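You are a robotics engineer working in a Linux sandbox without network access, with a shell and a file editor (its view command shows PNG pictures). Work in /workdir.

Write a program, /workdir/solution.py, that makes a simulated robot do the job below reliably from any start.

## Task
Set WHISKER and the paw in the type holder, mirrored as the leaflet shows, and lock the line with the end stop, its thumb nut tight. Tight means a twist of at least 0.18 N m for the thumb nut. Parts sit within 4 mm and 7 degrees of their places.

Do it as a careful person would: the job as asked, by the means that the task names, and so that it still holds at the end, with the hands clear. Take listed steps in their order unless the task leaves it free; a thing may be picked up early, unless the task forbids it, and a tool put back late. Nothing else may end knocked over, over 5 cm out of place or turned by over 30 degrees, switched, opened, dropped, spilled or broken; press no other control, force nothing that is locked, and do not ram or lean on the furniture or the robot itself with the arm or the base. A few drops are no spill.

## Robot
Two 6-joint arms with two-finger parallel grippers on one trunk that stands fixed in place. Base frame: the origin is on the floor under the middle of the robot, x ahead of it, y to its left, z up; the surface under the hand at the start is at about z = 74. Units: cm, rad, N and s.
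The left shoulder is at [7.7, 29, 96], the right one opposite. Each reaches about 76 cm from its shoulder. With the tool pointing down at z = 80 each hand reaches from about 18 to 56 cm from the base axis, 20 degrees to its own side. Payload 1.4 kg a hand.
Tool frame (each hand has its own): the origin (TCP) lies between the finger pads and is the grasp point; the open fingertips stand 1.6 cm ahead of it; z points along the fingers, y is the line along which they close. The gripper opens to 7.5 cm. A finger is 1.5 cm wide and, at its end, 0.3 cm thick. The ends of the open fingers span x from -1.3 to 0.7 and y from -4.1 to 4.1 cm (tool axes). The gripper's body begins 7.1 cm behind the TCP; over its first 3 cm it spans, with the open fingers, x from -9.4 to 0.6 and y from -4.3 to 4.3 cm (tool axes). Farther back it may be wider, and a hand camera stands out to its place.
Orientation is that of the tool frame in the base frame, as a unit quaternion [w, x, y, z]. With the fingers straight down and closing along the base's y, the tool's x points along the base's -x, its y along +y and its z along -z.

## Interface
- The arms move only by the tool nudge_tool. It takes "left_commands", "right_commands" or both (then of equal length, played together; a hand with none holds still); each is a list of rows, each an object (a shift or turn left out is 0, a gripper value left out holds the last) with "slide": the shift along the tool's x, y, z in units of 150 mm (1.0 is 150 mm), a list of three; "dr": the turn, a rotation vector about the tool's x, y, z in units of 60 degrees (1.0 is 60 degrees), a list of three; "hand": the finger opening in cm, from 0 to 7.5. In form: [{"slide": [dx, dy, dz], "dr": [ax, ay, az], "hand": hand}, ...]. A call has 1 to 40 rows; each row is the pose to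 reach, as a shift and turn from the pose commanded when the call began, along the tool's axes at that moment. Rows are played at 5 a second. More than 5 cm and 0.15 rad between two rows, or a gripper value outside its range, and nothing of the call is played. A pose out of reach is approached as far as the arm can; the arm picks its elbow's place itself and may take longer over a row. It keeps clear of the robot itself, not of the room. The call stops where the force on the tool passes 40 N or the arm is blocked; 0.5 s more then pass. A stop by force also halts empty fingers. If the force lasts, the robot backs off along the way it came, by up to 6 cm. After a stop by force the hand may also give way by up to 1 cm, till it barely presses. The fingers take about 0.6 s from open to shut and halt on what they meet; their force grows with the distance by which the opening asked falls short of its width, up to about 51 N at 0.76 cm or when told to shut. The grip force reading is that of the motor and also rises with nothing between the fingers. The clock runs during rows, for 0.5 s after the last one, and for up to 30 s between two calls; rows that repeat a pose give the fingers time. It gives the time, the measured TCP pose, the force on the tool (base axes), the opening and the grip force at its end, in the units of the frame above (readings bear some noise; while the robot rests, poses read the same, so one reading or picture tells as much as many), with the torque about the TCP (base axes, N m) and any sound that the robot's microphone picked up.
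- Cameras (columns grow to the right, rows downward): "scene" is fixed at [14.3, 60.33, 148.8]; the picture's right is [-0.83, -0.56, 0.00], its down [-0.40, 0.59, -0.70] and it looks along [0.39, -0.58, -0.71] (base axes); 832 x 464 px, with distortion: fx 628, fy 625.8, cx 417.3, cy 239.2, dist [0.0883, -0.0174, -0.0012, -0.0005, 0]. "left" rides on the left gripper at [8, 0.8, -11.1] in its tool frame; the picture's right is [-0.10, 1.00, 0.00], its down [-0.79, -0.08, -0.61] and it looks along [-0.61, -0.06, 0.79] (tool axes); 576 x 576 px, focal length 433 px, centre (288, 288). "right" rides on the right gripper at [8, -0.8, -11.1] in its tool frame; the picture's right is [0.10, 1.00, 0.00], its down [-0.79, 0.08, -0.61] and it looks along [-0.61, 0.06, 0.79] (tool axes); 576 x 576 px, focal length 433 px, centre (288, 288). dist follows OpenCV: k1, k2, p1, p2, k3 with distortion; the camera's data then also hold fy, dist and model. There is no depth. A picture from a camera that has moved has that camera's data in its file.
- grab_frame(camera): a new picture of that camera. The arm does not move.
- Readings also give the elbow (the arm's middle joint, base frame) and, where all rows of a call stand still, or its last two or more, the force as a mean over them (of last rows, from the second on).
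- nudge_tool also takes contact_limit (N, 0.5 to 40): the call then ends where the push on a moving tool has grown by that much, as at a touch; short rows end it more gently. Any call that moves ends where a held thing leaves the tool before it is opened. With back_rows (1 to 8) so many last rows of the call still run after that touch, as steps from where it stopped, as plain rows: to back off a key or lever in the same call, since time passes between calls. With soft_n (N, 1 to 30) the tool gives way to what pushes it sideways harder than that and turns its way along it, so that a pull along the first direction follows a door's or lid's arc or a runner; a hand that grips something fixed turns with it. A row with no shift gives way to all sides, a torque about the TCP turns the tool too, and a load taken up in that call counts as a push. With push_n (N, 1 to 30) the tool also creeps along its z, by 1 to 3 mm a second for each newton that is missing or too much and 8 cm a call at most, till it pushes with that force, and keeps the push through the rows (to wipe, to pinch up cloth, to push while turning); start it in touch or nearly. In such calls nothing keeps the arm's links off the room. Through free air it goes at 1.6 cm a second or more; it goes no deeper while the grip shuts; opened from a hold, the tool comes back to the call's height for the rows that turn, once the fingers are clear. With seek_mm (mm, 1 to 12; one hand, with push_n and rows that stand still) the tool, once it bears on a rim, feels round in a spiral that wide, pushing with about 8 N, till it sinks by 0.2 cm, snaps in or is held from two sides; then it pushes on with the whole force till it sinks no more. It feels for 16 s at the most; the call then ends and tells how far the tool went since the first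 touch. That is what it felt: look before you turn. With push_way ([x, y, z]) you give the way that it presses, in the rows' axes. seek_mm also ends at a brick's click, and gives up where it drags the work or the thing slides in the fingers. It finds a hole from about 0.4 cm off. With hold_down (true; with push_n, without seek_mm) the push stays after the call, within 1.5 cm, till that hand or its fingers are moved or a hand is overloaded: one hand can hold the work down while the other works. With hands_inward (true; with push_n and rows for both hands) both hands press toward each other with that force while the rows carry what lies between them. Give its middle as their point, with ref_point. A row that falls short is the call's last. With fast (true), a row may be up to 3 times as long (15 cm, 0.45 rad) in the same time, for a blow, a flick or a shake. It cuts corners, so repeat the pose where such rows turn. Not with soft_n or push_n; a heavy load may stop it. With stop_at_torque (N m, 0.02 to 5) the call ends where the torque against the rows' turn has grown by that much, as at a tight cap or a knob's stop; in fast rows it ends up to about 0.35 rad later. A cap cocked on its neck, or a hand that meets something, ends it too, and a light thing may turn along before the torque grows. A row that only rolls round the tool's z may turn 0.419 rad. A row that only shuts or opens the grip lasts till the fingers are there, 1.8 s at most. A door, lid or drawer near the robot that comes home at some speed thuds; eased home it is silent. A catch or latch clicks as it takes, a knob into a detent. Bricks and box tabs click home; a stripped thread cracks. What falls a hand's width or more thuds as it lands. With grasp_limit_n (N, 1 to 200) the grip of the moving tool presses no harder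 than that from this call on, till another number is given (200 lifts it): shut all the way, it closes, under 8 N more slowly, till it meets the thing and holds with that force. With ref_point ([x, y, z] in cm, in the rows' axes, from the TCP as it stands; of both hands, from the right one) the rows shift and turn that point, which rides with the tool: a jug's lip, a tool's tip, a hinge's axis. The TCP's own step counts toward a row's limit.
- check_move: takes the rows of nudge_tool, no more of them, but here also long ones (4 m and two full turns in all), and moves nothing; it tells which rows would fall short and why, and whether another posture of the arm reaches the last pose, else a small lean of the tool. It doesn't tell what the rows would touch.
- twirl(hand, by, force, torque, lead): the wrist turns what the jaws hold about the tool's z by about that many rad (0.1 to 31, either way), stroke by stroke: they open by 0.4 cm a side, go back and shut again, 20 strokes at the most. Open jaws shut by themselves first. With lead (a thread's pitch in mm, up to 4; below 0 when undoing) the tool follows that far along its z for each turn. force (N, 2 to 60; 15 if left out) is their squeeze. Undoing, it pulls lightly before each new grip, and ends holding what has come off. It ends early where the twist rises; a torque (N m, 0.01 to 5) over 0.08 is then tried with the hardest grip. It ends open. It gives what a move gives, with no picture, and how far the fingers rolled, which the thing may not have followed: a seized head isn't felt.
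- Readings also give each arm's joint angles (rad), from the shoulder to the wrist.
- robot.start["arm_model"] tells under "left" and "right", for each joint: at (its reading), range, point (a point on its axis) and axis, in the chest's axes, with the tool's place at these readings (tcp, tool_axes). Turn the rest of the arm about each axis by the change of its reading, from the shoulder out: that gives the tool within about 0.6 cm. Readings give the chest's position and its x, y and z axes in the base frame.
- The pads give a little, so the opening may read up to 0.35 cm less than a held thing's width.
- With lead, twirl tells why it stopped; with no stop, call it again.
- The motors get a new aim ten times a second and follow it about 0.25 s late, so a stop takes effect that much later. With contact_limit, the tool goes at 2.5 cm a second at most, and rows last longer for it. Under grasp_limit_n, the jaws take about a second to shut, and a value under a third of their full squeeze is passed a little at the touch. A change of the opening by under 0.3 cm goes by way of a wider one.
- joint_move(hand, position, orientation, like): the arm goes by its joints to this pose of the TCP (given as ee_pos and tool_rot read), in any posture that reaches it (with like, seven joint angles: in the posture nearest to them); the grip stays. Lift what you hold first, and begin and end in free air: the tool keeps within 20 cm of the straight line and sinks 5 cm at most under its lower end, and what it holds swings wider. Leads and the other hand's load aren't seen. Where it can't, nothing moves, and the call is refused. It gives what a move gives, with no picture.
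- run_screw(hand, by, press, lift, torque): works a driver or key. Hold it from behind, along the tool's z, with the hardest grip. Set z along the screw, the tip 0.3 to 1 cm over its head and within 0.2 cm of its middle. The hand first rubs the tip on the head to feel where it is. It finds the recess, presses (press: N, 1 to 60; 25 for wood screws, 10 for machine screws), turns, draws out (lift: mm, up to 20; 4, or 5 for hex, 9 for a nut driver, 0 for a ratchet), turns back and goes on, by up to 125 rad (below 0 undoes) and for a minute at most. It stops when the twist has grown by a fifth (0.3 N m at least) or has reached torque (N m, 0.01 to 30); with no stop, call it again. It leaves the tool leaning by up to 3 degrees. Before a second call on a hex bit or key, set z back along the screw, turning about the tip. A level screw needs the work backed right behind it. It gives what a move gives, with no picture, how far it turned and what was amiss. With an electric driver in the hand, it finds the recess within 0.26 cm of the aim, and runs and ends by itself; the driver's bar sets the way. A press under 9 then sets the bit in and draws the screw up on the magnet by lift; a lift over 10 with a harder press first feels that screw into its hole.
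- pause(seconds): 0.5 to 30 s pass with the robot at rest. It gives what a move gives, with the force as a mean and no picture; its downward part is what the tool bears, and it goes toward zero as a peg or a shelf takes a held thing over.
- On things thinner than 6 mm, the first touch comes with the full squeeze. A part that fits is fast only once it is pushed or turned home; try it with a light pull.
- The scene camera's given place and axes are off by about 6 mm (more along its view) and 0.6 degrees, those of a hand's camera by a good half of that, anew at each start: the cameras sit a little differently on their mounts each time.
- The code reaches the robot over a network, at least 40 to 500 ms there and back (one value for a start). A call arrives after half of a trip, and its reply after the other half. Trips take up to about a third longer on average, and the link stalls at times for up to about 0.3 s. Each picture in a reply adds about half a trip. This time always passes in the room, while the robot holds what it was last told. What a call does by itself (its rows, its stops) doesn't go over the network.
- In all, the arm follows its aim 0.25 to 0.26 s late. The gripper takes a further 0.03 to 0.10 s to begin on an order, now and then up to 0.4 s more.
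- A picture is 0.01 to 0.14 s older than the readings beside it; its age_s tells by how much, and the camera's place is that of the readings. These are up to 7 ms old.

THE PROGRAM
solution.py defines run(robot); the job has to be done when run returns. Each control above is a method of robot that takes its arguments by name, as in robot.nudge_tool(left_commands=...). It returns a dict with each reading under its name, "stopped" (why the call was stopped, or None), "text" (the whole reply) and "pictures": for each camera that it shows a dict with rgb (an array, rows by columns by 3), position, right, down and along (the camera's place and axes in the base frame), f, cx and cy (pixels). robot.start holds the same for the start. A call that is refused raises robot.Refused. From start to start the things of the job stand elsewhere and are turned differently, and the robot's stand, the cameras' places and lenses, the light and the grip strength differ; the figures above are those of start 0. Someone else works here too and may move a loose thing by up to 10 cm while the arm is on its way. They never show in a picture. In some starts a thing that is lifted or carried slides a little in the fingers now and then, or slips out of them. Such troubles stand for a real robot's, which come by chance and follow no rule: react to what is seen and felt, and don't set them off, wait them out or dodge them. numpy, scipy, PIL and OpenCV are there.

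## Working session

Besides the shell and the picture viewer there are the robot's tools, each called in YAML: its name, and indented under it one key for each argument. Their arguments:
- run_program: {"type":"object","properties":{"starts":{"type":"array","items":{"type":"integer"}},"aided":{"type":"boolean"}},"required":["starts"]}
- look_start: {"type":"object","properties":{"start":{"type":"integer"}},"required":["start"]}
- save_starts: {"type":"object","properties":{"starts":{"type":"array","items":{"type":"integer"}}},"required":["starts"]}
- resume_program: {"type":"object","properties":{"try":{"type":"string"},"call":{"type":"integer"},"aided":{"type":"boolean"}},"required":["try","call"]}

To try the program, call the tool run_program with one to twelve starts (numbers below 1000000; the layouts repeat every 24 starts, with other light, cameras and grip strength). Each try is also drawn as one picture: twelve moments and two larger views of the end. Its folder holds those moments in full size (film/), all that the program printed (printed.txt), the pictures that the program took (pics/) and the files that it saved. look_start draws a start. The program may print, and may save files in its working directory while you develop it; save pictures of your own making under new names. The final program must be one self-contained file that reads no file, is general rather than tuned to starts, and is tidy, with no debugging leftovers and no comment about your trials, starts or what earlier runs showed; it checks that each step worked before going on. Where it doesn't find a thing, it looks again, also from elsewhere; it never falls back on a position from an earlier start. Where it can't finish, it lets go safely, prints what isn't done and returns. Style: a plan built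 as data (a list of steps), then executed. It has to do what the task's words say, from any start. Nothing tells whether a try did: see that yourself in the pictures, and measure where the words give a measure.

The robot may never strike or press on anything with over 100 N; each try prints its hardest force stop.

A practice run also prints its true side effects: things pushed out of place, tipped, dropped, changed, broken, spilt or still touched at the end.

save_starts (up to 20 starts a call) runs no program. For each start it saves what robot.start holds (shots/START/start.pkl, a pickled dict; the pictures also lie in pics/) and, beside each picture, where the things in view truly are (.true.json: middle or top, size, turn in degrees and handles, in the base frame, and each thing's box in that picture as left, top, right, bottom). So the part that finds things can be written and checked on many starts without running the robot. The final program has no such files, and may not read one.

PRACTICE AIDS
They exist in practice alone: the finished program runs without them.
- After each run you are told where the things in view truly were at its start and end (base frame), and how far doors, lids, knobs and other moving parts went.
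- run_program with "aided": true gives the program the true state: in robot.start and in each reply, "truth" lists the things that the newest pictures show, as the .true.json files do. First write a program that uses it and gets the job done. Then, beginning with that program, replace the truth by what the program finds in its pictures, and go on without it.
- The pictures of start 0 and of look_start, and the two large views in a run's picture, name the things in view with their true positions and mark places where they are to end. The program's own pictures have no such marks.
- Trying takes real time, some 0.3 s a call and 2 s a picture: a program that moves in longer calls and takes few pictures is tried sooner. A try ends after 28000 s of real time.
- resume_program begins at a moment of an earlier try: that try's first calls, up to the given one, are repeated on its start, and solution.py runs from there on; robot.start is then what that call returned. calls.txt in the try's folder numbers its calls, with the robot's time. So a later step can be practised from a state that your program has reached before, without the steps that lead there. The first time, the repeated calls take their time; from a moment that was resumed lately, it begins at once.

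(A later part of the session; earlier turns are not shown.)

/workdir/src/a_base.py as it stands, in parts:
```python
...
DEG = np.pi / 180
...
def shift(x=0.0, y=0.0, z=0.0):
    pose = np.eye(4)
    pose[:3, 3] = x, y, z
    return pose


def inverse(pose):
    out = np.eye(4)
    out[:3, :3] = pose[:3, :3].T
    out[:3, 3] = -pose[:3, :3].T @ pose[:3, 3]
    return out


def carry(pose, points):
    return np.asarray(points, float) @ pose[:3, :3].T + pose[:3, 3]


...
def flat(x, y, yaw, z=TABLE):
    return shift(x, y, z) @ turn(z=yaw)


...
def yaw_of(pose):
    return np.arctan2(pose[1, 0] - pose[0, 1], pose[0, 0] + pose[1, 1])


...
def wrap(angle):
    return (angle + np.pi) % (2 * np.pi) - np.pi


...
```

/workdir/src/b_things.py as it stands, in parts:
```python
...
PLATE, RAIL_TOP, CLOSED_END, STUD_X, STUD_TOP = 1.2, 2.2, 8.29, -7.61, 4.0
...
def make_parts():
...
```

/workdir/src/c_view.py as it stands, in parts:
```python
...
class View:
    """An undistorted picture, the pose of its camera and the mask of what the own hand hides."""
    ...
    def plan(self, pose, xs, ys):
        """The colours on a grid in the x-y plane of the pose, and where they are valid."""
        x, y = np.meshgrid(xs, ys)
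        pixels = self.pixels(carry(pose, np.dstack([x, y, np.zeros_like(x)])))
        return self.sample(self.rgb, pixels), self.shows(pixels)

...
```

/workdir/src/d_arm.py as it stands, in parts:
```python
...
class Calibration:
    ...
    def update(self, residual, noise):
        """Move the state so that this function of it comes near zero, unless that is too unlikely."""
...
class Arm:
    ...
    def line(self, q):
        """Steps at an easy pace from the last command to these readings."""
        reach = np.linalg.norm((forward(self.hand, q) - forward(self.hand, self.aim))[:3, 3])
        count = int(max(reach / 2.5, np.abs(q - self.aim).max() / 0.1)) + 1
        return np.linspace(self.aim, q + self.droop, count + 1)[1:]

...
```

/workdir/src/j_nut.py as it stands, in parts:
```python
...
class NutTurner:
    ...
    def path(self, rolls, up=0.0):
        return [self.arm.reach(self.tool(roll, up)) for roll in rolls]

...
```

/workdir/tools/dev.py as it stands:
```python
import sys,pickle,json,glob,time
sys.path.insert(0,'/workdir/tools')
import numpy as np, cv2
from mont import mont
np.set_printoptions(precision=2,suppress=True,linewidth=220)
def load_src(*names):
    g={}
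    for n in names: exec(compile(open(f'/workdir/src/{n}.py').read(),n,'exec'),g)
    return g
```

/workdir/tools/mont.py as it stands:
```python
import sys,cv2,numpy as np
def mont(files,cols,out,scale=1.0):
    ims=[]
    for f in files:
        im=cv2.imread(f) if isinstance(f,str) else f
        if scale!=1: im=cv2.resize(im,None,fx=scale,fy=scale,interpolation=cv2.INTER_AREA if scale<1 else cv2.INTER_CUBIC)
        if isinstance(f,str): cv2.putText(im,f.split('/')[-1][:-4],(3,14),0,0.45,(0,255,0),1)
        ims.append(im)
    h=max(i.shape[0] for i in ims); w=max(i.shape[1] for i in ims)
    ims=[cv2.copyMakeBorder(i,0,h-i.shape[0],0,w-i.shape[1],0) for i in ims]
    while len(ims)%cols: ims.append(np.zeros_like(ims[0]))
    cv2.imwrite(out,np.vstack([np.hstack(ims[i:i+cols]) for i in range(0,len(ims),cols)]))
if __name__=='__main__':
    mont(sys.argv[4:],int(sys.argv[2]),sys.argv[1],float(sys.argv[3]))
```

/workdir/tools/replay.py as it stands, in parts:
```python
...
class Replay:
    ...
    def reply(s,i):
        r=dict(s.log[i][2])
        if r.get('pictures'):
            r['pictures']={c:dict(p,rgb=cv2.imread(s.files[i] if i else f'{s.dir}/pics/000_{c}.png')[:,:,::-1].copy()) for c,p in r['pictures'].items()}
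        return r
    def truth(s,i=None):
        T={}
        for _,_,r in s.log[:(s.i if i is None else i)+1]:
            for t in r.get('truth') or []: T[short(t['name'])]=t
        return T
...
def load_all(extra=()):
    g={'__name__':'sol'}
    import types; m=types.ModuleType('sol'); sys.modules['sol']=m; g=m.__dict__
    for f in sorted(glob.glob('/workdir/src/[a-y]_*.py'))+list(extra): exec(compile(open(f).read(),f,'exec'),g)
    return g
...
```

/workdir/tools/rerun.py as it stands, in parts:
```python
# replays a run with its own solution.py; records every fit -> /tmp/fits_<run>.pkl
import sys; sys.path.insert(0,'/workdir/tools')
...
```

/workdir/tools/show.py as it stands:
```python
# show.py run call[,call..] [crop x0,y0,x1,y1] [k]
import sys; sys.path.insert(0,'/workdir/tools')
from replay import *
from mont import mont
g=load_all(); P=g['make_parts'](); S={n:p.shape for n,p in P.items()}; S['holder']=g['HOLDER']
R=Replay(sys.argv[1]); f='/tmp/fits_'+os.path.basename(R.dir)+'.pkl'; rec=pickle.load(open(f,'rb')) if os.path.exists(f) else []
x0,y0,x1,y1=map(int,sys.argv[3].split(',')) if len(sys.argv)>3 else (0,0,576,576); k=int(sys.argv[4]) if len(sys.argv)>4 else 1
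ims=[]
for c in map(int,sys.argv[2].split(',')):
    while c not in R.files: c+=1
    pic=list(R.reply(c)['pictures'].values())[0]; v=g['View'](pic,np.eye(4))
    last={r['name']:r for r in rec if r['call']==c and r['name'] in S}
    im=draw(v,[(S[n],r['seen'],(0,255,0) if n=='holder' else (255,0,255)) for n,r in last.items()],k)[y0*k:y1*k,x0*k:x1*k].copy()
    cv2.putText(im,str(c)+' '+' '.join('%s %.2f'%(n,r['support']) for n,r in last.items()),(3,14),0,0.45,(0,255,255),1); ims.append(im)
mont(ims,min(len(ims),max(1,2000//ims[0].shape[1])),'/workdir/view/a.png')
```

View /workdir/view/a.png

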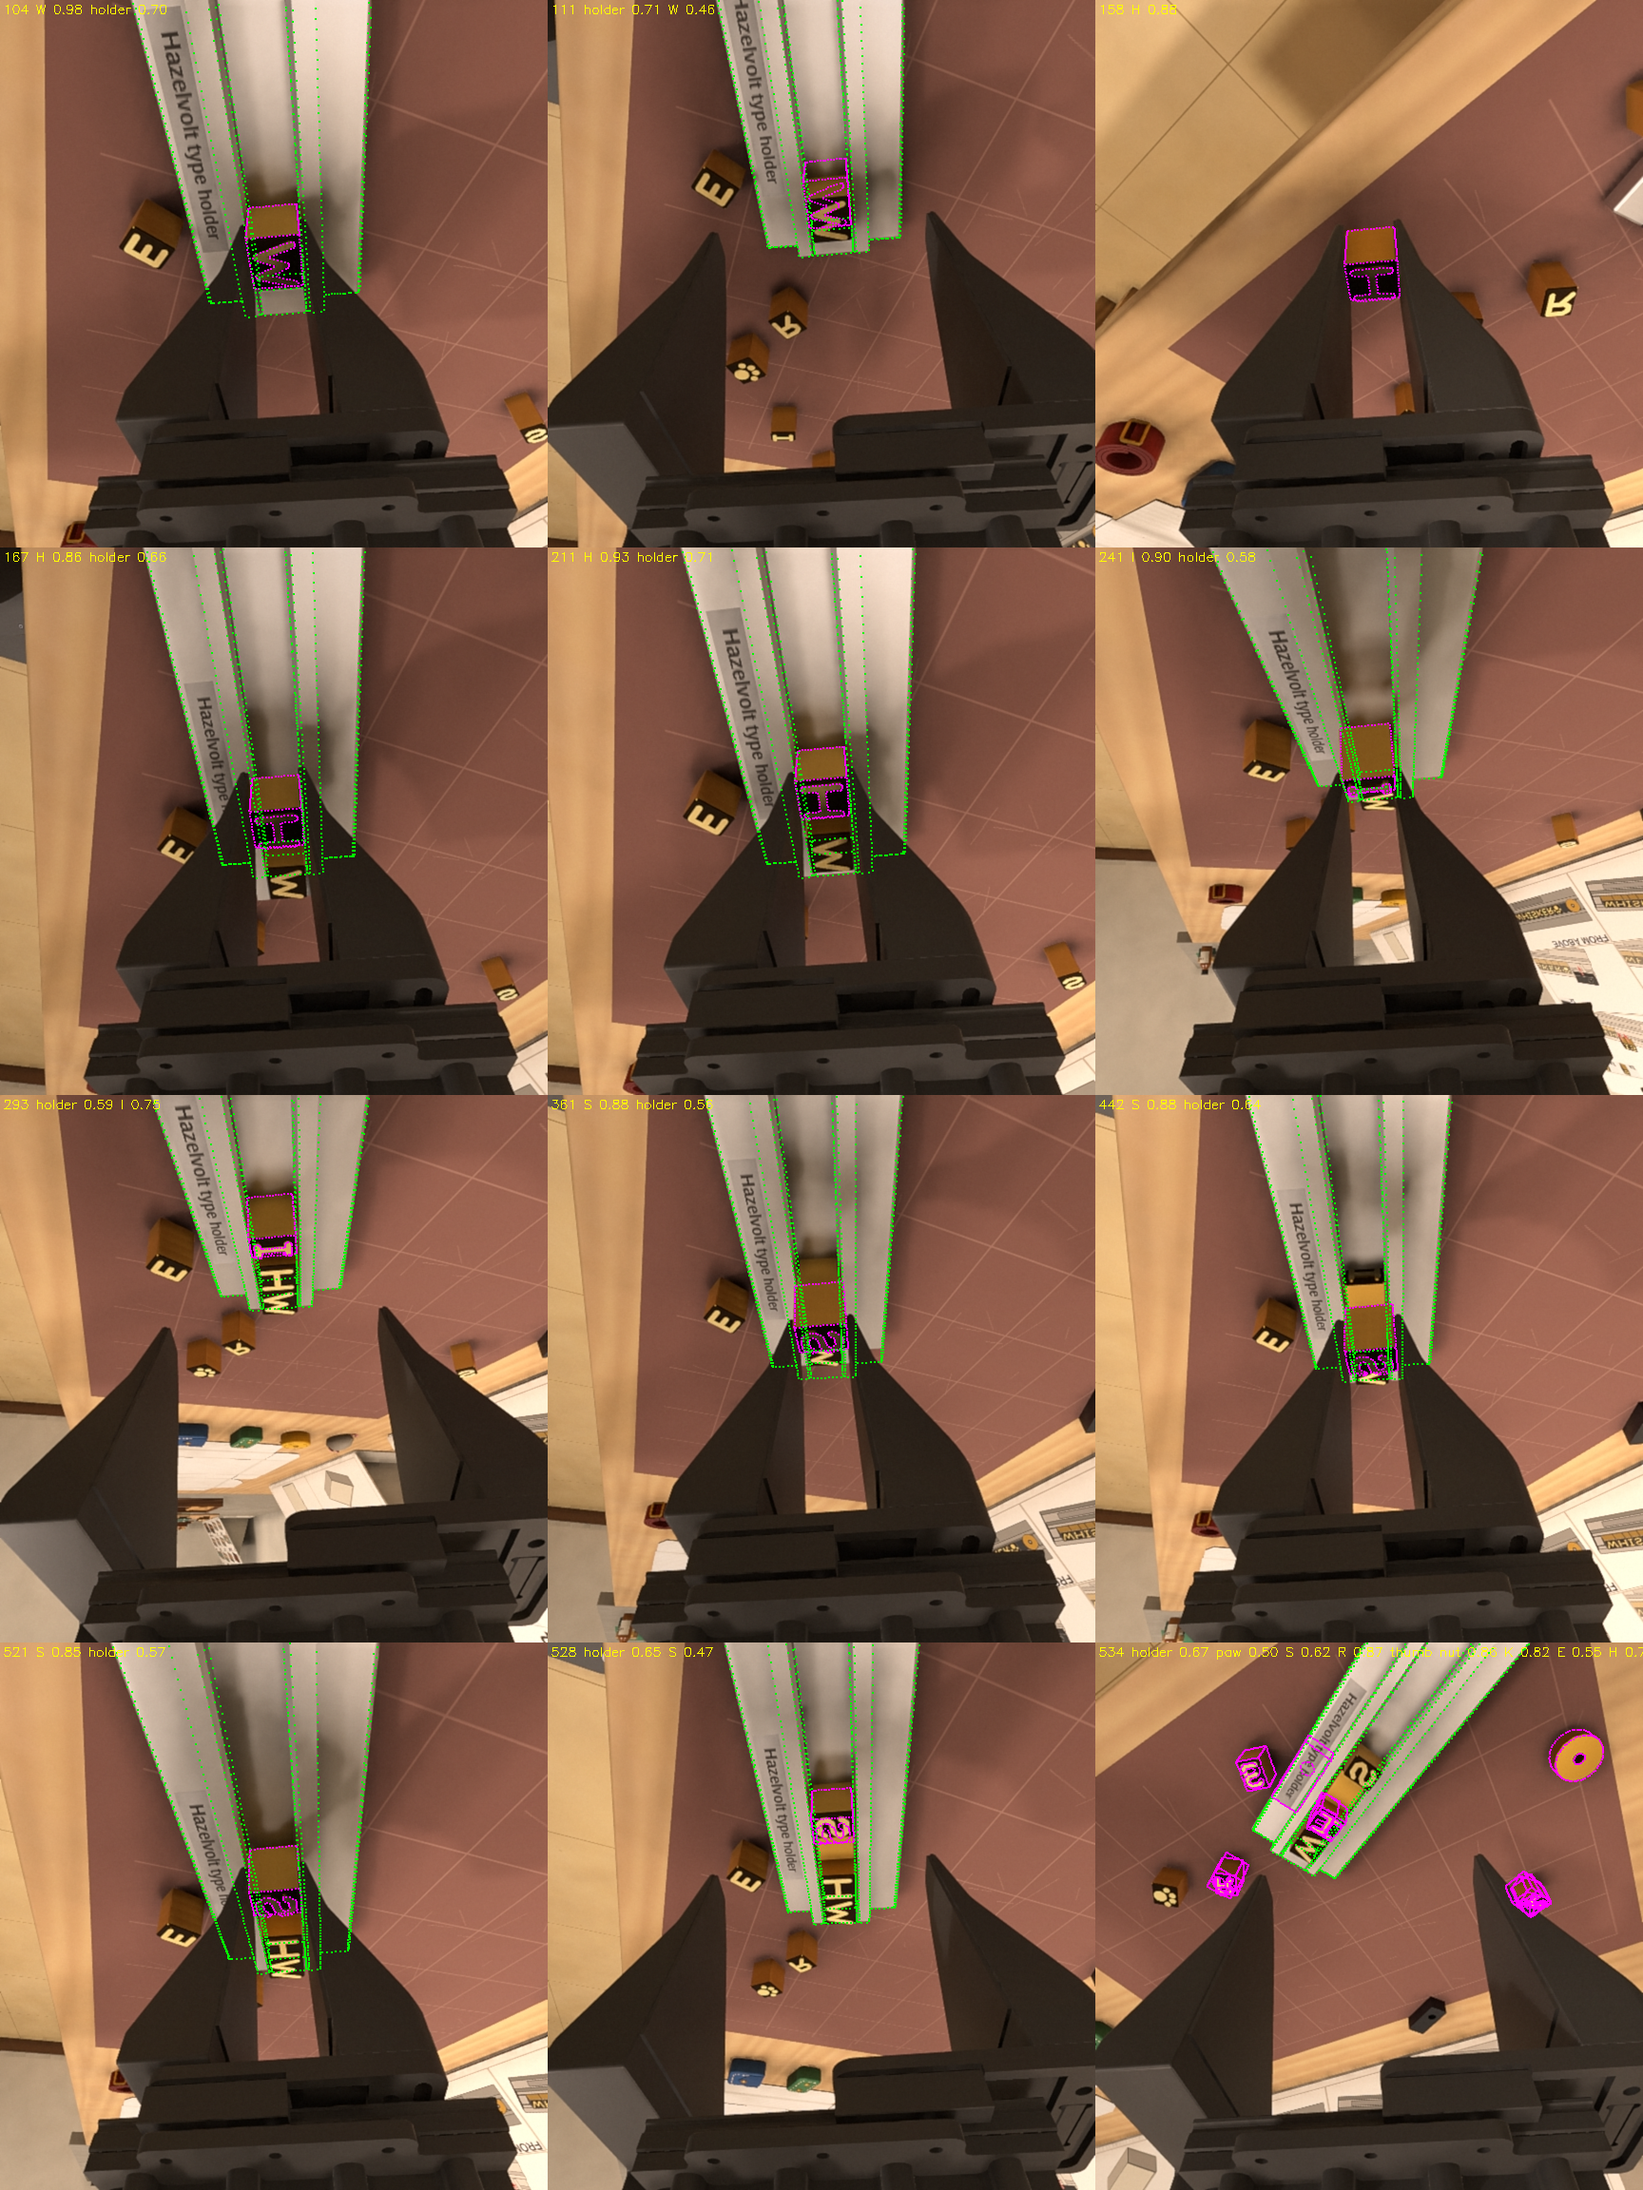

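```bash
cd /workdir && grep -n "^@\|SET\|Setback\|: the\|^route\|^course" runs/030_start18/printed.txt | cut -c1-200 | head -80; grep -n -A32 "fetch end stop" runs/030_start18/printed.txt | head -60 | cut -c1-200
```

```text
1:@0 look the bench over t=0
3:@27 set the W type t=46
4:@27 fetch W t=46
5:course strain 11.9 -> 2.9 cost 15.3 [57. +8.j  48.3+2.8j 44.2-3.4j] yaw 69 54 span 56 ['W', 'paw']
6:route W 7.9 n 20 left tilt 0 skew 0 q 90 [49.7 10.4] [45.1  13.75]
14:@47 fetch W t=102
15:course strain 11.9 -> 2.9 cost 13.1 [57. +8.j  48.3+2.8j 44.2-3.4j] yaw 69 54 span 56 ['paw']
16:route paw 13.1 n 125 left tilt 30 skew 0 q -90 [54.29 -0.44] [43.01 19.3 ]
23:@67 fetch W t=138
24:course strain 11.9 -> 2.9 cost 10.9 [57. +8.j  48.3+2.8j 44.2-3.4j] yaw 69 54 span 56 []
28:@80 fetch W t=165
29:course strain 5.1 -> 2.8 cost 8.7 [45.1-1.2j 44.7-1.8j 44. -3.4j] yaw 53 54 span 49 []
33:@95 fetch W t=200
34:course strain 4.7 -> 2.8 cost 8.8 [45.2-1.8j 44.7-2.4j 44.1-3.9j] yaw 54 55 span 48 []
38:@110 fetch W t=237
39:route W 4.0 n 0 left tilt 15 skew 0 q -180 [44.87 13.95] True
53:  SET W 0.93 0.71 [ 0.09 -0.   -0.04] [ 0.11  0.2  -0.06] | err [0.06 0.07 0.01]
54:@140 set the H type t=288
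55:@140 fetch H t=288
56:route H 3.4 n 0 left tilt 0 skew 0 q -180 [48.2  24.08] True
67:  SET H 0.84 0.73 [-0.12 -0.01 -0.05] [0.64 0.75 1.01] | err [-0.16  0.11  0.  ]
68:@166 set the I type t=337
69:@166 fetch I t=337
70:route I 3.0 n 0 left tilt 0 skew 0 q -180 [41.08 26.42] True
80:  SET I 0.85 0.74 [-0.16  0.   -0.08] [0.87 0.08 0.19] | err [-0.1   0.1  -0.03]
81:@190 set the S type t=388
82:@190 fetch S t=388
83:route S 4.0 n 0 left tilt 15 skew 0 q 0 [55.04 32.25] True
93:  SET S 0.95 0.78 [-0.11  0.05 -0.08] [ 0.67 -0.43 -0.24] | err [-0.1   0.03 -0.03]
94:@215 set the K type t=432
95:@215 fetch K t=432
96:route K 11.3 n 59 left tilt 30 skew 0 q -180 [63.52 33.54] [51.81 31.17]
105:@236 fetch K t=472
106:route K 2.3 n 0 left tilt 0 skew 0 q -180 [52.06 31.39] True
120:  SET K 0.82 0.75 [-0.15 -0.01 -0.04] [ 0.05 -0.03  0.29] | err [-0.12  0.09  0.01]
121:@267 set the E type t=527
122:@267 fetch E t=527
123:route E 2.4 n 0 left tilt 0 skew 0 q -180 [49.21 15.44] True
135:  SET E 0.80 0.76 [-0.4   0.01 -0.1 ] [ 0.55 -0.13  0.3 ] | err [-0.18  0.06 -0.05]
141:  SET E 0.82 0.77 [-0.33 -0.01 -0.02] [ 0.08 -0.39 -0.23] | err [-0.25  0.07  0.03]
148:  SET E 0.84 0.77 [-0.44  0.02 -0.07] [ 0.41 -0.13 -0.09] | err [-0.22  0.07 -0.02]
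149:@321 set the R type t=628
150:@321 fetch R t=628
151:course strain 4.3 -> 0.2 cost 6.1 [45.1 -2.4j 49.4+13.9j 42.8+18.2j] yaw 54 5 span 51 ['paw']
152:route paw 6.3 n 42 left tilt 0 skew 0 q -90 [43.48 19.21] [53.1  27.89]
159:@339 fetch R t=664
160:course strain 4.3 -> 0.2 cost 3.9 [45.1 -2.4j 49.4+13.9j 42.8+18.2j] yaw 54 5 span 51 []
164:@354 fetch R t=703
165:route R 28.5 n 336 left tilt 50 skew 30 q 150 [72.89 25.4 ] [46.32 10.83]
174:@375 fetch R t=742
175:route R 2.1 n 0 left tilt 15 skew 0 q 0 [47.01 10.69] True
187:  SET R 0.92 0.76 [-0.23 -0.05 -0.04] [-0.72 -0.38  1.12] | err [-0.09 -0.05  0.01]
188:@403 set the paw type t=792
189:@403 fetch paw t=792
190:route paw 1.8 n 0 left tilt 15 skew 0 q 0 [53.02 27.71] True
200:  SET paw 0.95 0.74 [-0.32 -0.01 -0.06] [-0.32 -0.47  0.54] | err [-0.12 -0.01 -0.01]
205:  SET paw 0.95 0.73 [-0.36 -0.01 -0.07] [-0.47 -0.54  0.26] | err [-0.16  0.   -0.02]
211:  SET paw 0.94 0.75 [-0.4   0.06 -0.03] [ 0.57 -0.26  0.2 ] | err [-0.2   0.06  0.02]
212:@453 set the end stop over the stud t=877
213:@453 fetch end stop t=877
214:route end stop 0.4 n 0 left tilt 0 skew 0 q 0 [47.58 29.7 ] True
239:set the end stop over the stud: the end stop doesn't go in
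240:SETBACK
241:@506 set the end stop over the stud t=966
244:@518 fetch end stop t=987
245:route end stop 0.2 n 0 left tilt 0 skew 0 q 0 [50.63 29.02] True
270:set the end stop over the stud: the end stop doesn't go in
271:SETBACK
272:@571 set the end stop over the stud t=1072
275:@583 fetch end stop t=1092
276:route end stop 0.1 n 0 left tilt 0 skew 0 q 0 [49.65 28.62] True
304:set the end stop over the stud: the end stop doesn't go in
305:SETBACK
306:@640 set the end stop over the stud t=1190
309:@652 fetch end stop t=1209
310:route end stop 0.1 n 0 left tilt 0 skew 0 q 0 [46.85 29.57] True
337:set the end stop over the stud: the end stop doesn't go in
338:SETBACK
339:@708 set the end stop over the stud t=1301
342:@720 fetch end stop t=1322
213:@453 fetch end stop t=877
214-route end stop 0.4 n 0 left tilt 0 skew 0 q 0 [47.58 29.7 ] True
215-  near end stop 0.97 1.00 [-0.45 -0.68  0.29] 0.4 z 74.29
216-  near end stop 0.98 1.00 [-0.05 -0.02 -0.08] -0.2 z 74.21
217-  down [-0.08 -0.01  0.03] q2 1.60
218-   hold 0.98 0.61 [-0.06 -0.04 -0.01] 0.2
219-   hold 0.91 0.61 [ 0. -0. -0.] 0.2 | holder 0.72 [0. 0. 0.] sd 0.03 | at [0.54 0.17 5.32] [-0.3 -3.6  2.8] | err [-0.37 -0.03  0.02]
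220-   hold 0.91 0.61 [-0.01  0.    0.02] 0.1 | holder 0.71 [0.03 0.18 0.03] sd 0.03 | at [ 0.27 -0.09  4.58] [-0.9 -0.5 -0.4] | err [-0.33 -0.01  0.08]
221-   hold 0.90 0.61 [ 0.    0.01 -0.02] 0.2 | holder 0.70 [ 0.08 -0.12 -0.03] sd 0.02 | at [-0.15  0.13  3.63] [ 0.  -0.1  0. ] | err [-0.35  0.09  0.13]
222-   hold 0.90 0.61 [-0.01  0.   -0.01] 0.4 | holder 0.72 [ 0.09  0.05 -0.01] sd 0.02 | at [-0.04  0.01  2.85] [-0.1  0.2 -0. ] | err [-0.34  0.07  0.05]
223-   hold 0.87 0.61 [-0.03  0.    0.07] 0.2 | holder 0.69 [ 0.01  0.08 -0.  ] sd 0.03 | at [ 0.01 -0.03  2.88] [-0.3  0.1 -0.1] | err [-0.38  0.03  0.08]
224-   hold 0.89 0.61 [-0.04  0.02  0.04] 0.3 | holder 0.70 [0.04 0.05 0.01] sd 0.03 | at [-0.01 -0.05  2.88] [-0.4  0.2  0.1] | err [-0.41  0.01  0.08]
225-   hold 0.92 0.62 [-0.04  0.03  0.05] 0.4 | holder 0.70 [0.01 0.   0.01] sd 0.03 | at [-0.02 -0.08  2.87] [-0.5  0.3 -0. ] | err [-0.41 -0.02  0.07]
226-   hold 0.85 0.62 [-0.04  0.03  0.06] 0.3 | holder 0.71 [ 0.    0.01 -0.01] sd 0.02 | at [ 0.02 -0.02  2.88] [-0.7  0.3 -0. ] | err [-0.38  0.05  0.08]
227-   hold 0.84 0.61 [-0.01 -0.02  0.02] 0.2 | holder 0.74 [-0.07 -0.1   0.02] sd 0.02 | at [-0.01  0.11  3.24] [0.2 0.3 0.1] | err [-0.42 -0.02  0.14]
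228-   hold 0.88 0.61 [-0.01 -0.01  0.01] 0.4 | holder 0.67 [-0.01 -0.04 -0.  ] sd 0.02 | at [0.14 0.04 2.9 ] [-0.2 -0.5  0.1] | err [-0.36  0.01  0.1 ]
229-   hold 0.84 0.61 [-0.03  0.02  0.03] 0.4 | holder 0.71 [-0.05 -0.04 -0.03] sd 0.03 | at [ 0.16 -0.06  2.92] [-0.3 -0.7  0.1] | err [-0.34  0.01  0.12]
230-   hold 0.91 0.61 [-0.05  0.02  0.06] 0.5 | holder 0.69 [ 0.02 -0.03  0.04] sd 0.03 | at [ 0.09 -0.08  2.92] [-0.5 -1.   0. ] | err [-0.41 -0.01  0.12]
231-   hold 0.83 0.61 [-0.07  0.02  0.09] 0.5 | holder 0.69 [ 0.02 -0.   -0.03] sd 0.03 | at [-0.04 -0.07  2.95] [-0.4 -1.1  0. ] | err [-0.43  0.09  0.15]
232-   hold 0.83 0.62 [-0.06  0.02  0.07] 0.5 | holder 0.71 [ 0.06  0.17 -0.  ] sd 0.02 | at [-0.11 -0.08  2.94] [-0.5 -1.2 -0.1] | err [-0.5   0.08  0.14]
233-   hold 0.89 0.61 [ 0.01 -0.02 -0.01] 0.1 | holder 0.72 [-0.1  -0.03  0.05] sd 0.02 | at [-0.06  0.01  3.27] [-0.   0.  -0.1] | err [-0.46  0.08  0.17]
234-   hold 0.88 0.62 [-0.05  0.02  0.06] 0.6 | holder 0.68 [ 0.03 -0.06 -0.  ] sd 0.03 | at [ 0.17 -0.07  2.93] [-0.2 -0.2  0. ] | err [-0.42  0.11  0.13]
235-   hold 0.88 0.61 [-0.01 -0.01  0.  ] 0.3 | holder 0.68 [ 0.02  0.05 -0.01] sd 0.02 | at [ 0.12 -0.12  2.95] [-0.5 -0.8  0.1] | err [-0.47  0.06  0.15]
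236-   hold 0.86 0.62 [-0.03  0.01  0.03] 0.3 | holder 0.73 [0.01 0.02 0.  ] sd 0.03 | at [ 0.04 -0.05  2.95] [-0.8 -0.8  0.1] | err [-0.46  0.02  0.15]
237-   hold 0.88 0.61 [ 0.   -0.01 -0.  ] 0.2 | holder 0.70 [-0.   -0.05 -0.02] sd 0.03 | at [-0.04  0.01  2.94] [-0.9 -0.9  0.1] | err [-0.44  0.08  0.14]
238-   hold 0.85 0.61 [ 0.01 -0.02 -0.01] 0.2 | holder 0.71 [-0.02  0.01 -0.01] sd 0.02 | at [-0.05  0.05  2.94] [-0.7 -0.9 -0.1] | err [-0.45  0.01  0.14]
239-set the end stop over the stud: the end stop doesn't go in
240-SETBACK
241-@506 set the end stop over the stud t=966
242-  put 0.6 [ 0.11 -0.06  0.22]
243-  near end stop 0.98 1.00 [-0.08 -0.04 -0.06] 0.3 z 74.25
244:@518 fetch end stop t=987
245-route end stop 0.2 n 0 left tilt 0 skew 0 q 0 [50.63 29.02] True
246-  near end stop 0.98 1.00 [-0.07  0.01 -0.04] 0.0 z 74.21
247-  near end stop 0.97 1.00 [ 0.12  0.01 -0.08] -0.0 z 74.13
248-  down [0.05 0.08 0.14] q2 1.20
249-   hold 0.95 0.61 [ 0.05 -0.03 -0.08] 1.4
250-   hold 0.86 0.61 [ 0.01 -0.01 -0.02] 0.2 | holder 0.73 [0. 0. 0.] sd 0.03 | at [-0.51  0.36  3.72] [-0.4  0.6 -1.5] | err [-0.52  0.11  0.12]
251-   hold 0.95 0.61 [ 0.02  0.   -0.03] 0.1 | holder 0.71 [-0.15  0.11  0.  ] sd 0.03 | at [ 0.24 -0.07  4.6 ] [-0.  -0.3 -0.1] | err [-0.46  0.01  0.1 ]
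252-   hold 0.92 0.61 [ 0.01  0.   -0.02] 0.1 | holder 0.67 [ 0.02  0.03 -0.  ] sd 0.02 | at [-0.11  0.02  3.5 ] [ 0.1  0.2 -0.1] | err [-0.4   0.08  0.1 ]
253-   hold 0.92 0.61 [-0.   -0.    0.02] 0.1 | holder 0.69 [ 0.08 -0.02 -0.03] sd 0.03 | at [ 0.11 -0.02  2.89] [-0.1 -0.1 -0. ] | err [-0.39  0.05  0.09]
254-   hold 0.93 0.61 [ 0.    0.01 -0.02] 0.2 | holder 0.69 [ 0.01 -0.06 -0.04] sd 0.03 | at [ 0.08 -0.02  2.89] [-0.3 -0.6  0.1] | err [-0.42  0.05  0.09]
255-   hold 0.90 0.61 [-0.04  0.03  0.06] 0.3 | holder 0.68 [-0.01  0.04  0.  ] sd 0.03 | at [ 0.09 -0.05  2.91] [-0.4 -0.8  0.1] | err [-0.41  0.02  0.11]
256-   hold 0.93 0.61 [-0.01  0.01  0.01] 0.2 | holder 0.70 [0.   0.02 0.01] sd 0.03 | at [ 0.08 -0.02  2.91] [-0.6 -0.8 -0. ] | err [-0.42  0.05  0.11]
257-   hold 0.89 0.61 [ 0.01 -0.01 -0.02] 0.1 | holder 0.69 [ 0.01 -0.02 -0.01] sd 0.03 | at [-0.01  0.    2.92] [-0.6 -1.1  0.1] | err [-0.41  0.07  0.12]
258-   hold 0.94 0.61 [ 0.    0.   -0.01] 0.1 | holder 0.65 [-0.05  0.07  0.04] sd 0.02 | at [ 0.08 -0.14  3.24] [0.1 0.  0. ] | err [-0.41  0.03  0.14]
259-   hold 0.92 0.61 [-0.04  0.02  0.06] 0.3 | holder 0.70 [ 0.05  0.06 -0.03] sd 0.03 | at [-0.03 -0.08  2.87] [0.  0.1 0. ] | err [-0.42  0.09  0.07]
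260-   hold 0.90 0.61 [-0.05  0.02  0.07] 0.2 | holder 0.67 [ 0.02  0.03 -0.01] sd 0.03 | at [-0.02 -0.09  2.89] [-0.3  0.1 -0. ] | err [-0.41  0.07  0.09]
261-   hold 0.89 0.61 [-0.03  0.01  0.04] 0.2 | holder 0.71 [ 0.02 -0.01 -0.  ] sd 0.03 | at [-0.02 -0.01  2.92] [-0.6  0.1 -0. ] | err [-0.42  0.06  0.12]
262-   hold 0.96 0.61 [ 0.01 -0.02 -0.02] 0.1 | holder 0.70 [ 0.    0.   -0.01] sd 0.03 | at [0.03 0.03 2.91] [-0.8  0.1 -0. ] | err [-0.47  0.1   0.11]
263-   hold 0.97 0.61 [ 0.02 -0.01 -0.02] 0.1 | holder 0.67 [ 0.01 -0.03  0.02] sd 0.03 | at [0.03 0.04 2.89] [-0.5  0.1  0. ] | err [-0.46  0.11  0.09]
264-   hold 0.95 0.61 [ 0.01 -0.   -0.02] 0.1 | holder 0.68 [-0.05 -0.03  0.03] sd 0.02 | at [-0.12  0.1   3.33] [0.3 0.2 0. ] | err [-0.42  0.06  0.13]
265-   hold 0.96 0.61 [ 0.01 -0.01 -0.02] 0.1 | holder 0.67 [-0.01  0.01 -0.01] sd 0.03 | at [ 0.1  -0.01  2.9 ] [-0.1 -0.2  0.1] | err [-0.39  0.06  0.1 ]
266-   hold 0.92 0.61 [-0.03  0.02  0.04] 0.2 | holder 0.71 [-0.01 -0.04 -0.02] sd 0.03 | at [ 0.1  -0.03  2.93] [-0.6 -0.5  0.1] | err [-0.5   0.05  0.13]
267-   hold 0.90 0.61 [-0.02  0.01  0.03] 0.2 | holder 0.70 [ 0.   -0.05  0.01] sd 0.03 | at [ 0.08 -0.03  2.94] [-0.6 -0.7  0.2] | err [-0.42  0.04  0.14]
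268-   hold 0.92 0.61 [ 0.02 -0.   -0.03] 0.1 | holder 0.70 [-0.01  0.05 -0.01] sd 0.03 | at [ 0.05 -0.03  2.93] [-0.5 -0.7  0.2] | err [-0.44  0.04  0.13]
269-   hold 0.92 0.61 [ 0.02 -0.   -0.03] 0.1 | holder 0.68 [ 0.   -0.01  0.  ] sd 0.03 | at [ 0.04 -0.02  2.92] [-0.5 -0.7  0.2] | err [-0.46  0.05  0.12]
270-set the end stop over the stud: the end stop doesn't go in
271-SETBACK
272-@571 set the end stop over the stud t=1072
```

```bash
cd /workdir && python3 tools/show.py 030_start18 452,465,473,477 0,0,576,420 2; python3 - <<'E'
import sys; sys.path.insert(0,'/workdir/tools')
from replay import *
g=load_all(); globals().update({k:v for k,v in g.items() if not k.startswith('__')})
P=make_parts()
R=Replay('030_start18'); T=R.truth(477); h=T['type holder']; print(h)
for n in P:
    if n in T:
        t=T[n]; print(n,t['size'],carry(inverse(flat(*h['centre'][:2],h['yaw']*DEG)@P[n].place),t['centre']).round(2),t['yaw'])
E
```

```text
{'name': 'type holder', 'centre': [52.8, 18.9, 76.0], 'size': [19.4, 6.8, 4.0], 'yaw': 3.0, 'tilt': 0, 'foot_top_z': [74.0, 78.0]}
W [2.2, 1.8, 2.3] [0.02 0.02 1.1 ] 3.0
H [1.7, 1.8, 2.3] [-0.03  0.03  1.1 ] -177.0
I [1.1, 1.8, 2.3] [-0.03  0.    1.1 ] -177.0
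S [1.4, 1.8, 2.3] [ 0.01 -0.04  1.1 ] 3.0
K [1.6, 1.8, 2.3] [ 0.01 -0.06  1.1 ] 3.0
E [1.3, 1.8, 2.3] [-0.04 -0.08  1.1 ] 3.0
R [1.5, 1.8, 2.3] [-0.04 -0.01  1.1 ] 3.0
paw [2.0, 1.8, 2.3] [-0.2  -0.01  1.1 ] 3.0
end stop [4.2, 1.8, 1.4] [ 0.4  -0.06  3.5 ] 3.0
thumb nut [2.7, 2.7, 1.6] [ 4.8  20.88 -1.8 ] 72.0
```

View /workdir/view/a.png

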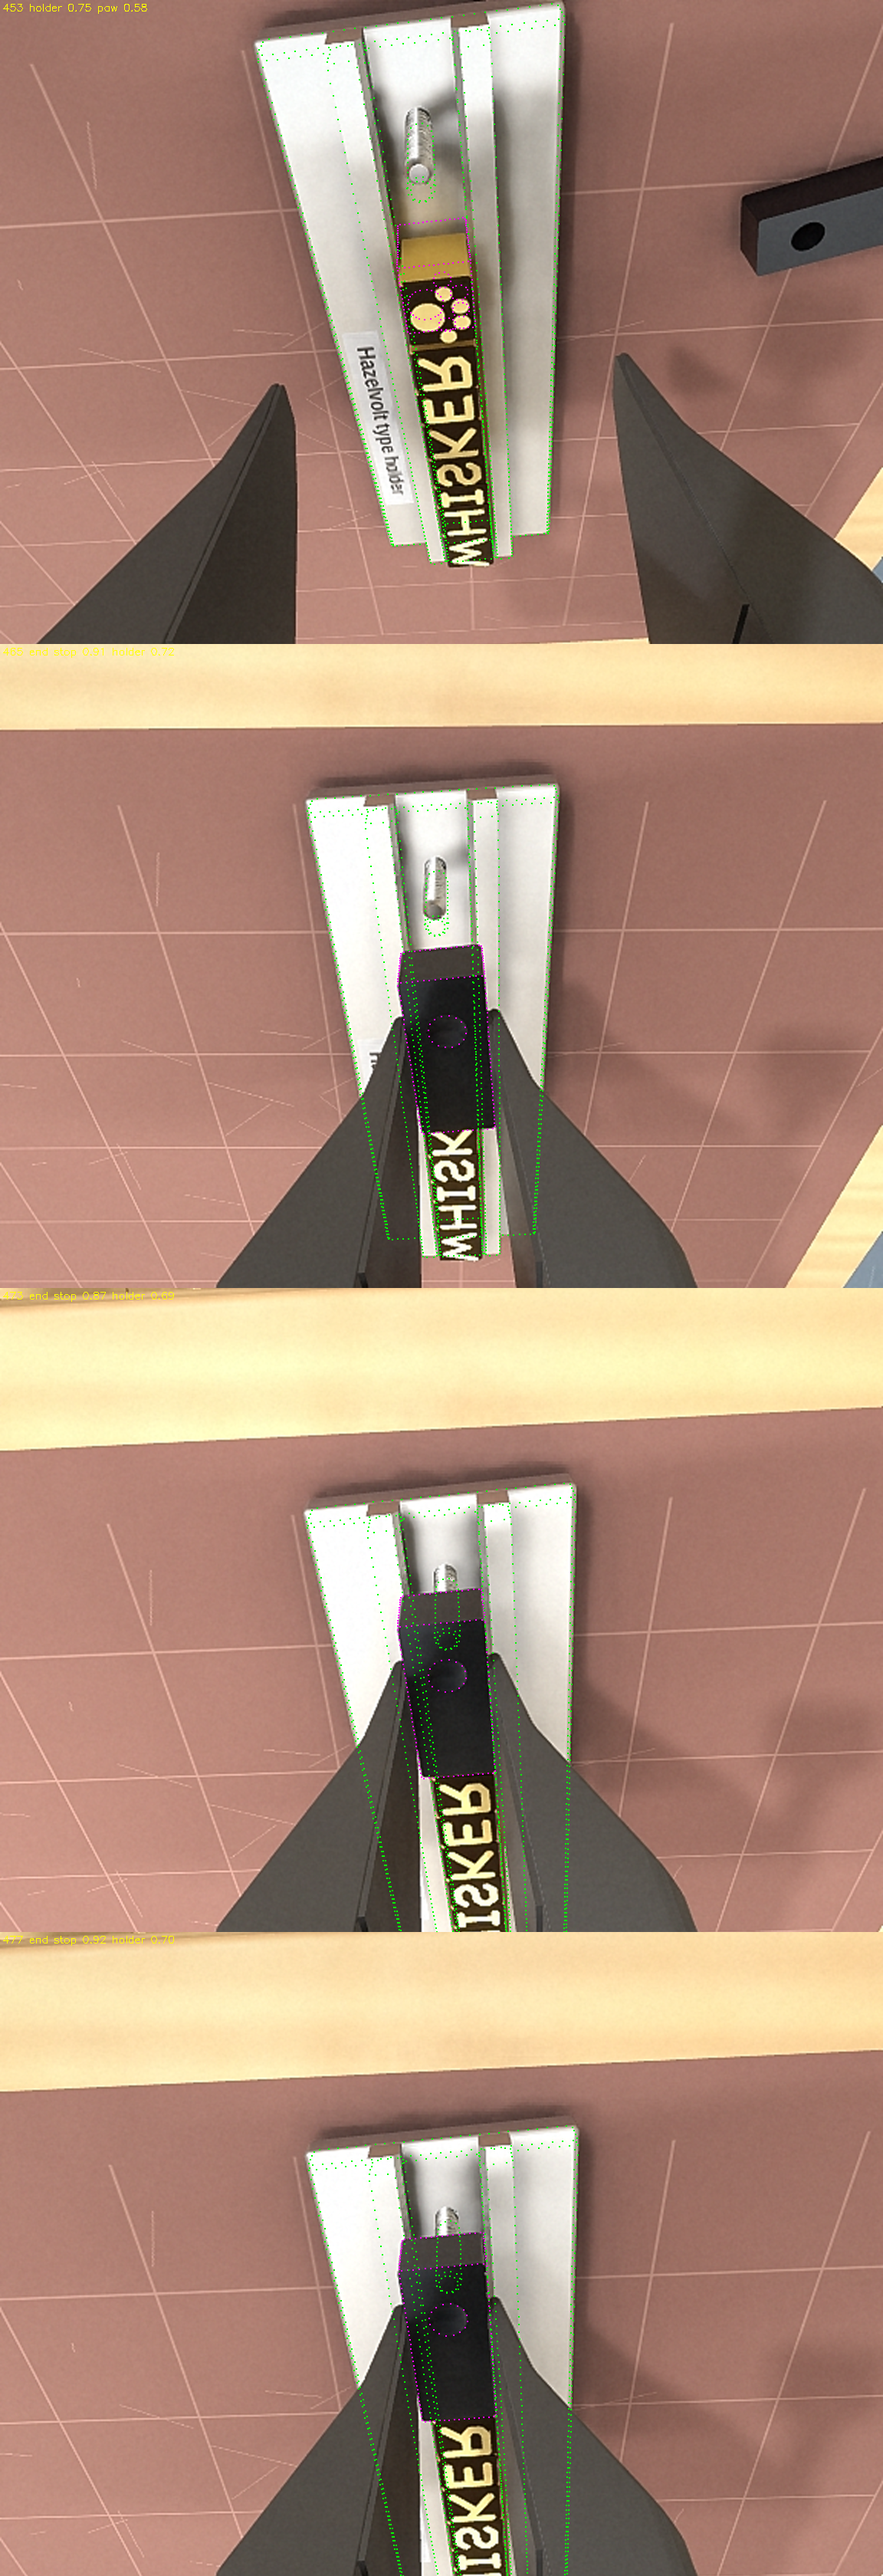

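```bash
cd /workdir && ls runs; ls /tmp/fits_* ; cat > tools/t_label.py <<'E'
import sys; sys.path.insert(0,'/workdir/tools')
from replay import *
from mont import mont
g=load_all(); globals().update({k:v for k,v in g.items() if not k.startswith('__')})
ims=[]
for run in sys.argv[1:]:
    R=Replay(run); rec=pickle.load(open('/tmp/fits_'+os.path.basename(R.dir)+'.pkl','rb')); T=R.truth(27); h=T['type holder']
    for c in sorted({r['call'] for r in rec if r['call'] and 12<r['call']<28}):
        rs=[r for r in rec if r['call']==c and r['name']=='holder' and abs(wrap(yaw_of(r['cam']@r['seen'])-h['yaw']*DEG))<0.5]
        if not rs: continue
        r=rs[-1]; v=View(list(R.reply(c)['pictures'].values())[0],np.eye(4))
        rgb,_=v.plan(r['seen']@shift(z=PLATE),np.arange(-2,10.5,0.0125),np.arange(-1.7,-3.6,-0.0125))
        im=rgb[:,:,::-1].clip(0,255).astype(np.uint8).copy()
        for x in range(-2,11): cv2.line(im,((x+2)*80,0),((x+2)*80,8),(0,0,255),1)
        cv2.putText(im,'%s %d %.2f'%(run,c,r['support']),(3,140),0,0.45,(0,255,255),1); ims.append(im)
mont(ims,2,'/workdir/view/a.png')
E
python3 tools/t_label.py 030_start18 030_start22
```

```text
003_start21
004_start21
005_start21
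006_start10
006_start19
006_start3
007_start21
008_start24
008_start25
008_start26
008_start27
008_start28
008_start29
008_start30
008_start31
008_start32
008_start33
008_start34
008_start35
009_start27
010_start27
010_start28
010_start29
011_start21
012_start21
013_start21
014_start21
015_start3
016_start3
017_start3
018_start3
019_start21
020_start21
021_start21
022_start21
023_start21
024_start21
025_start21
026_start21
027_start21
028_start21
029_start21
030_start18
030_start22
/tmp/fits_014_start21.pkl
/tmp/fits_015_start3.pkl
/tmp/fits_019_start21.pkl
/tmp/fits_030_start18.pkl
/tmp/fits_030_start22.pkl
```

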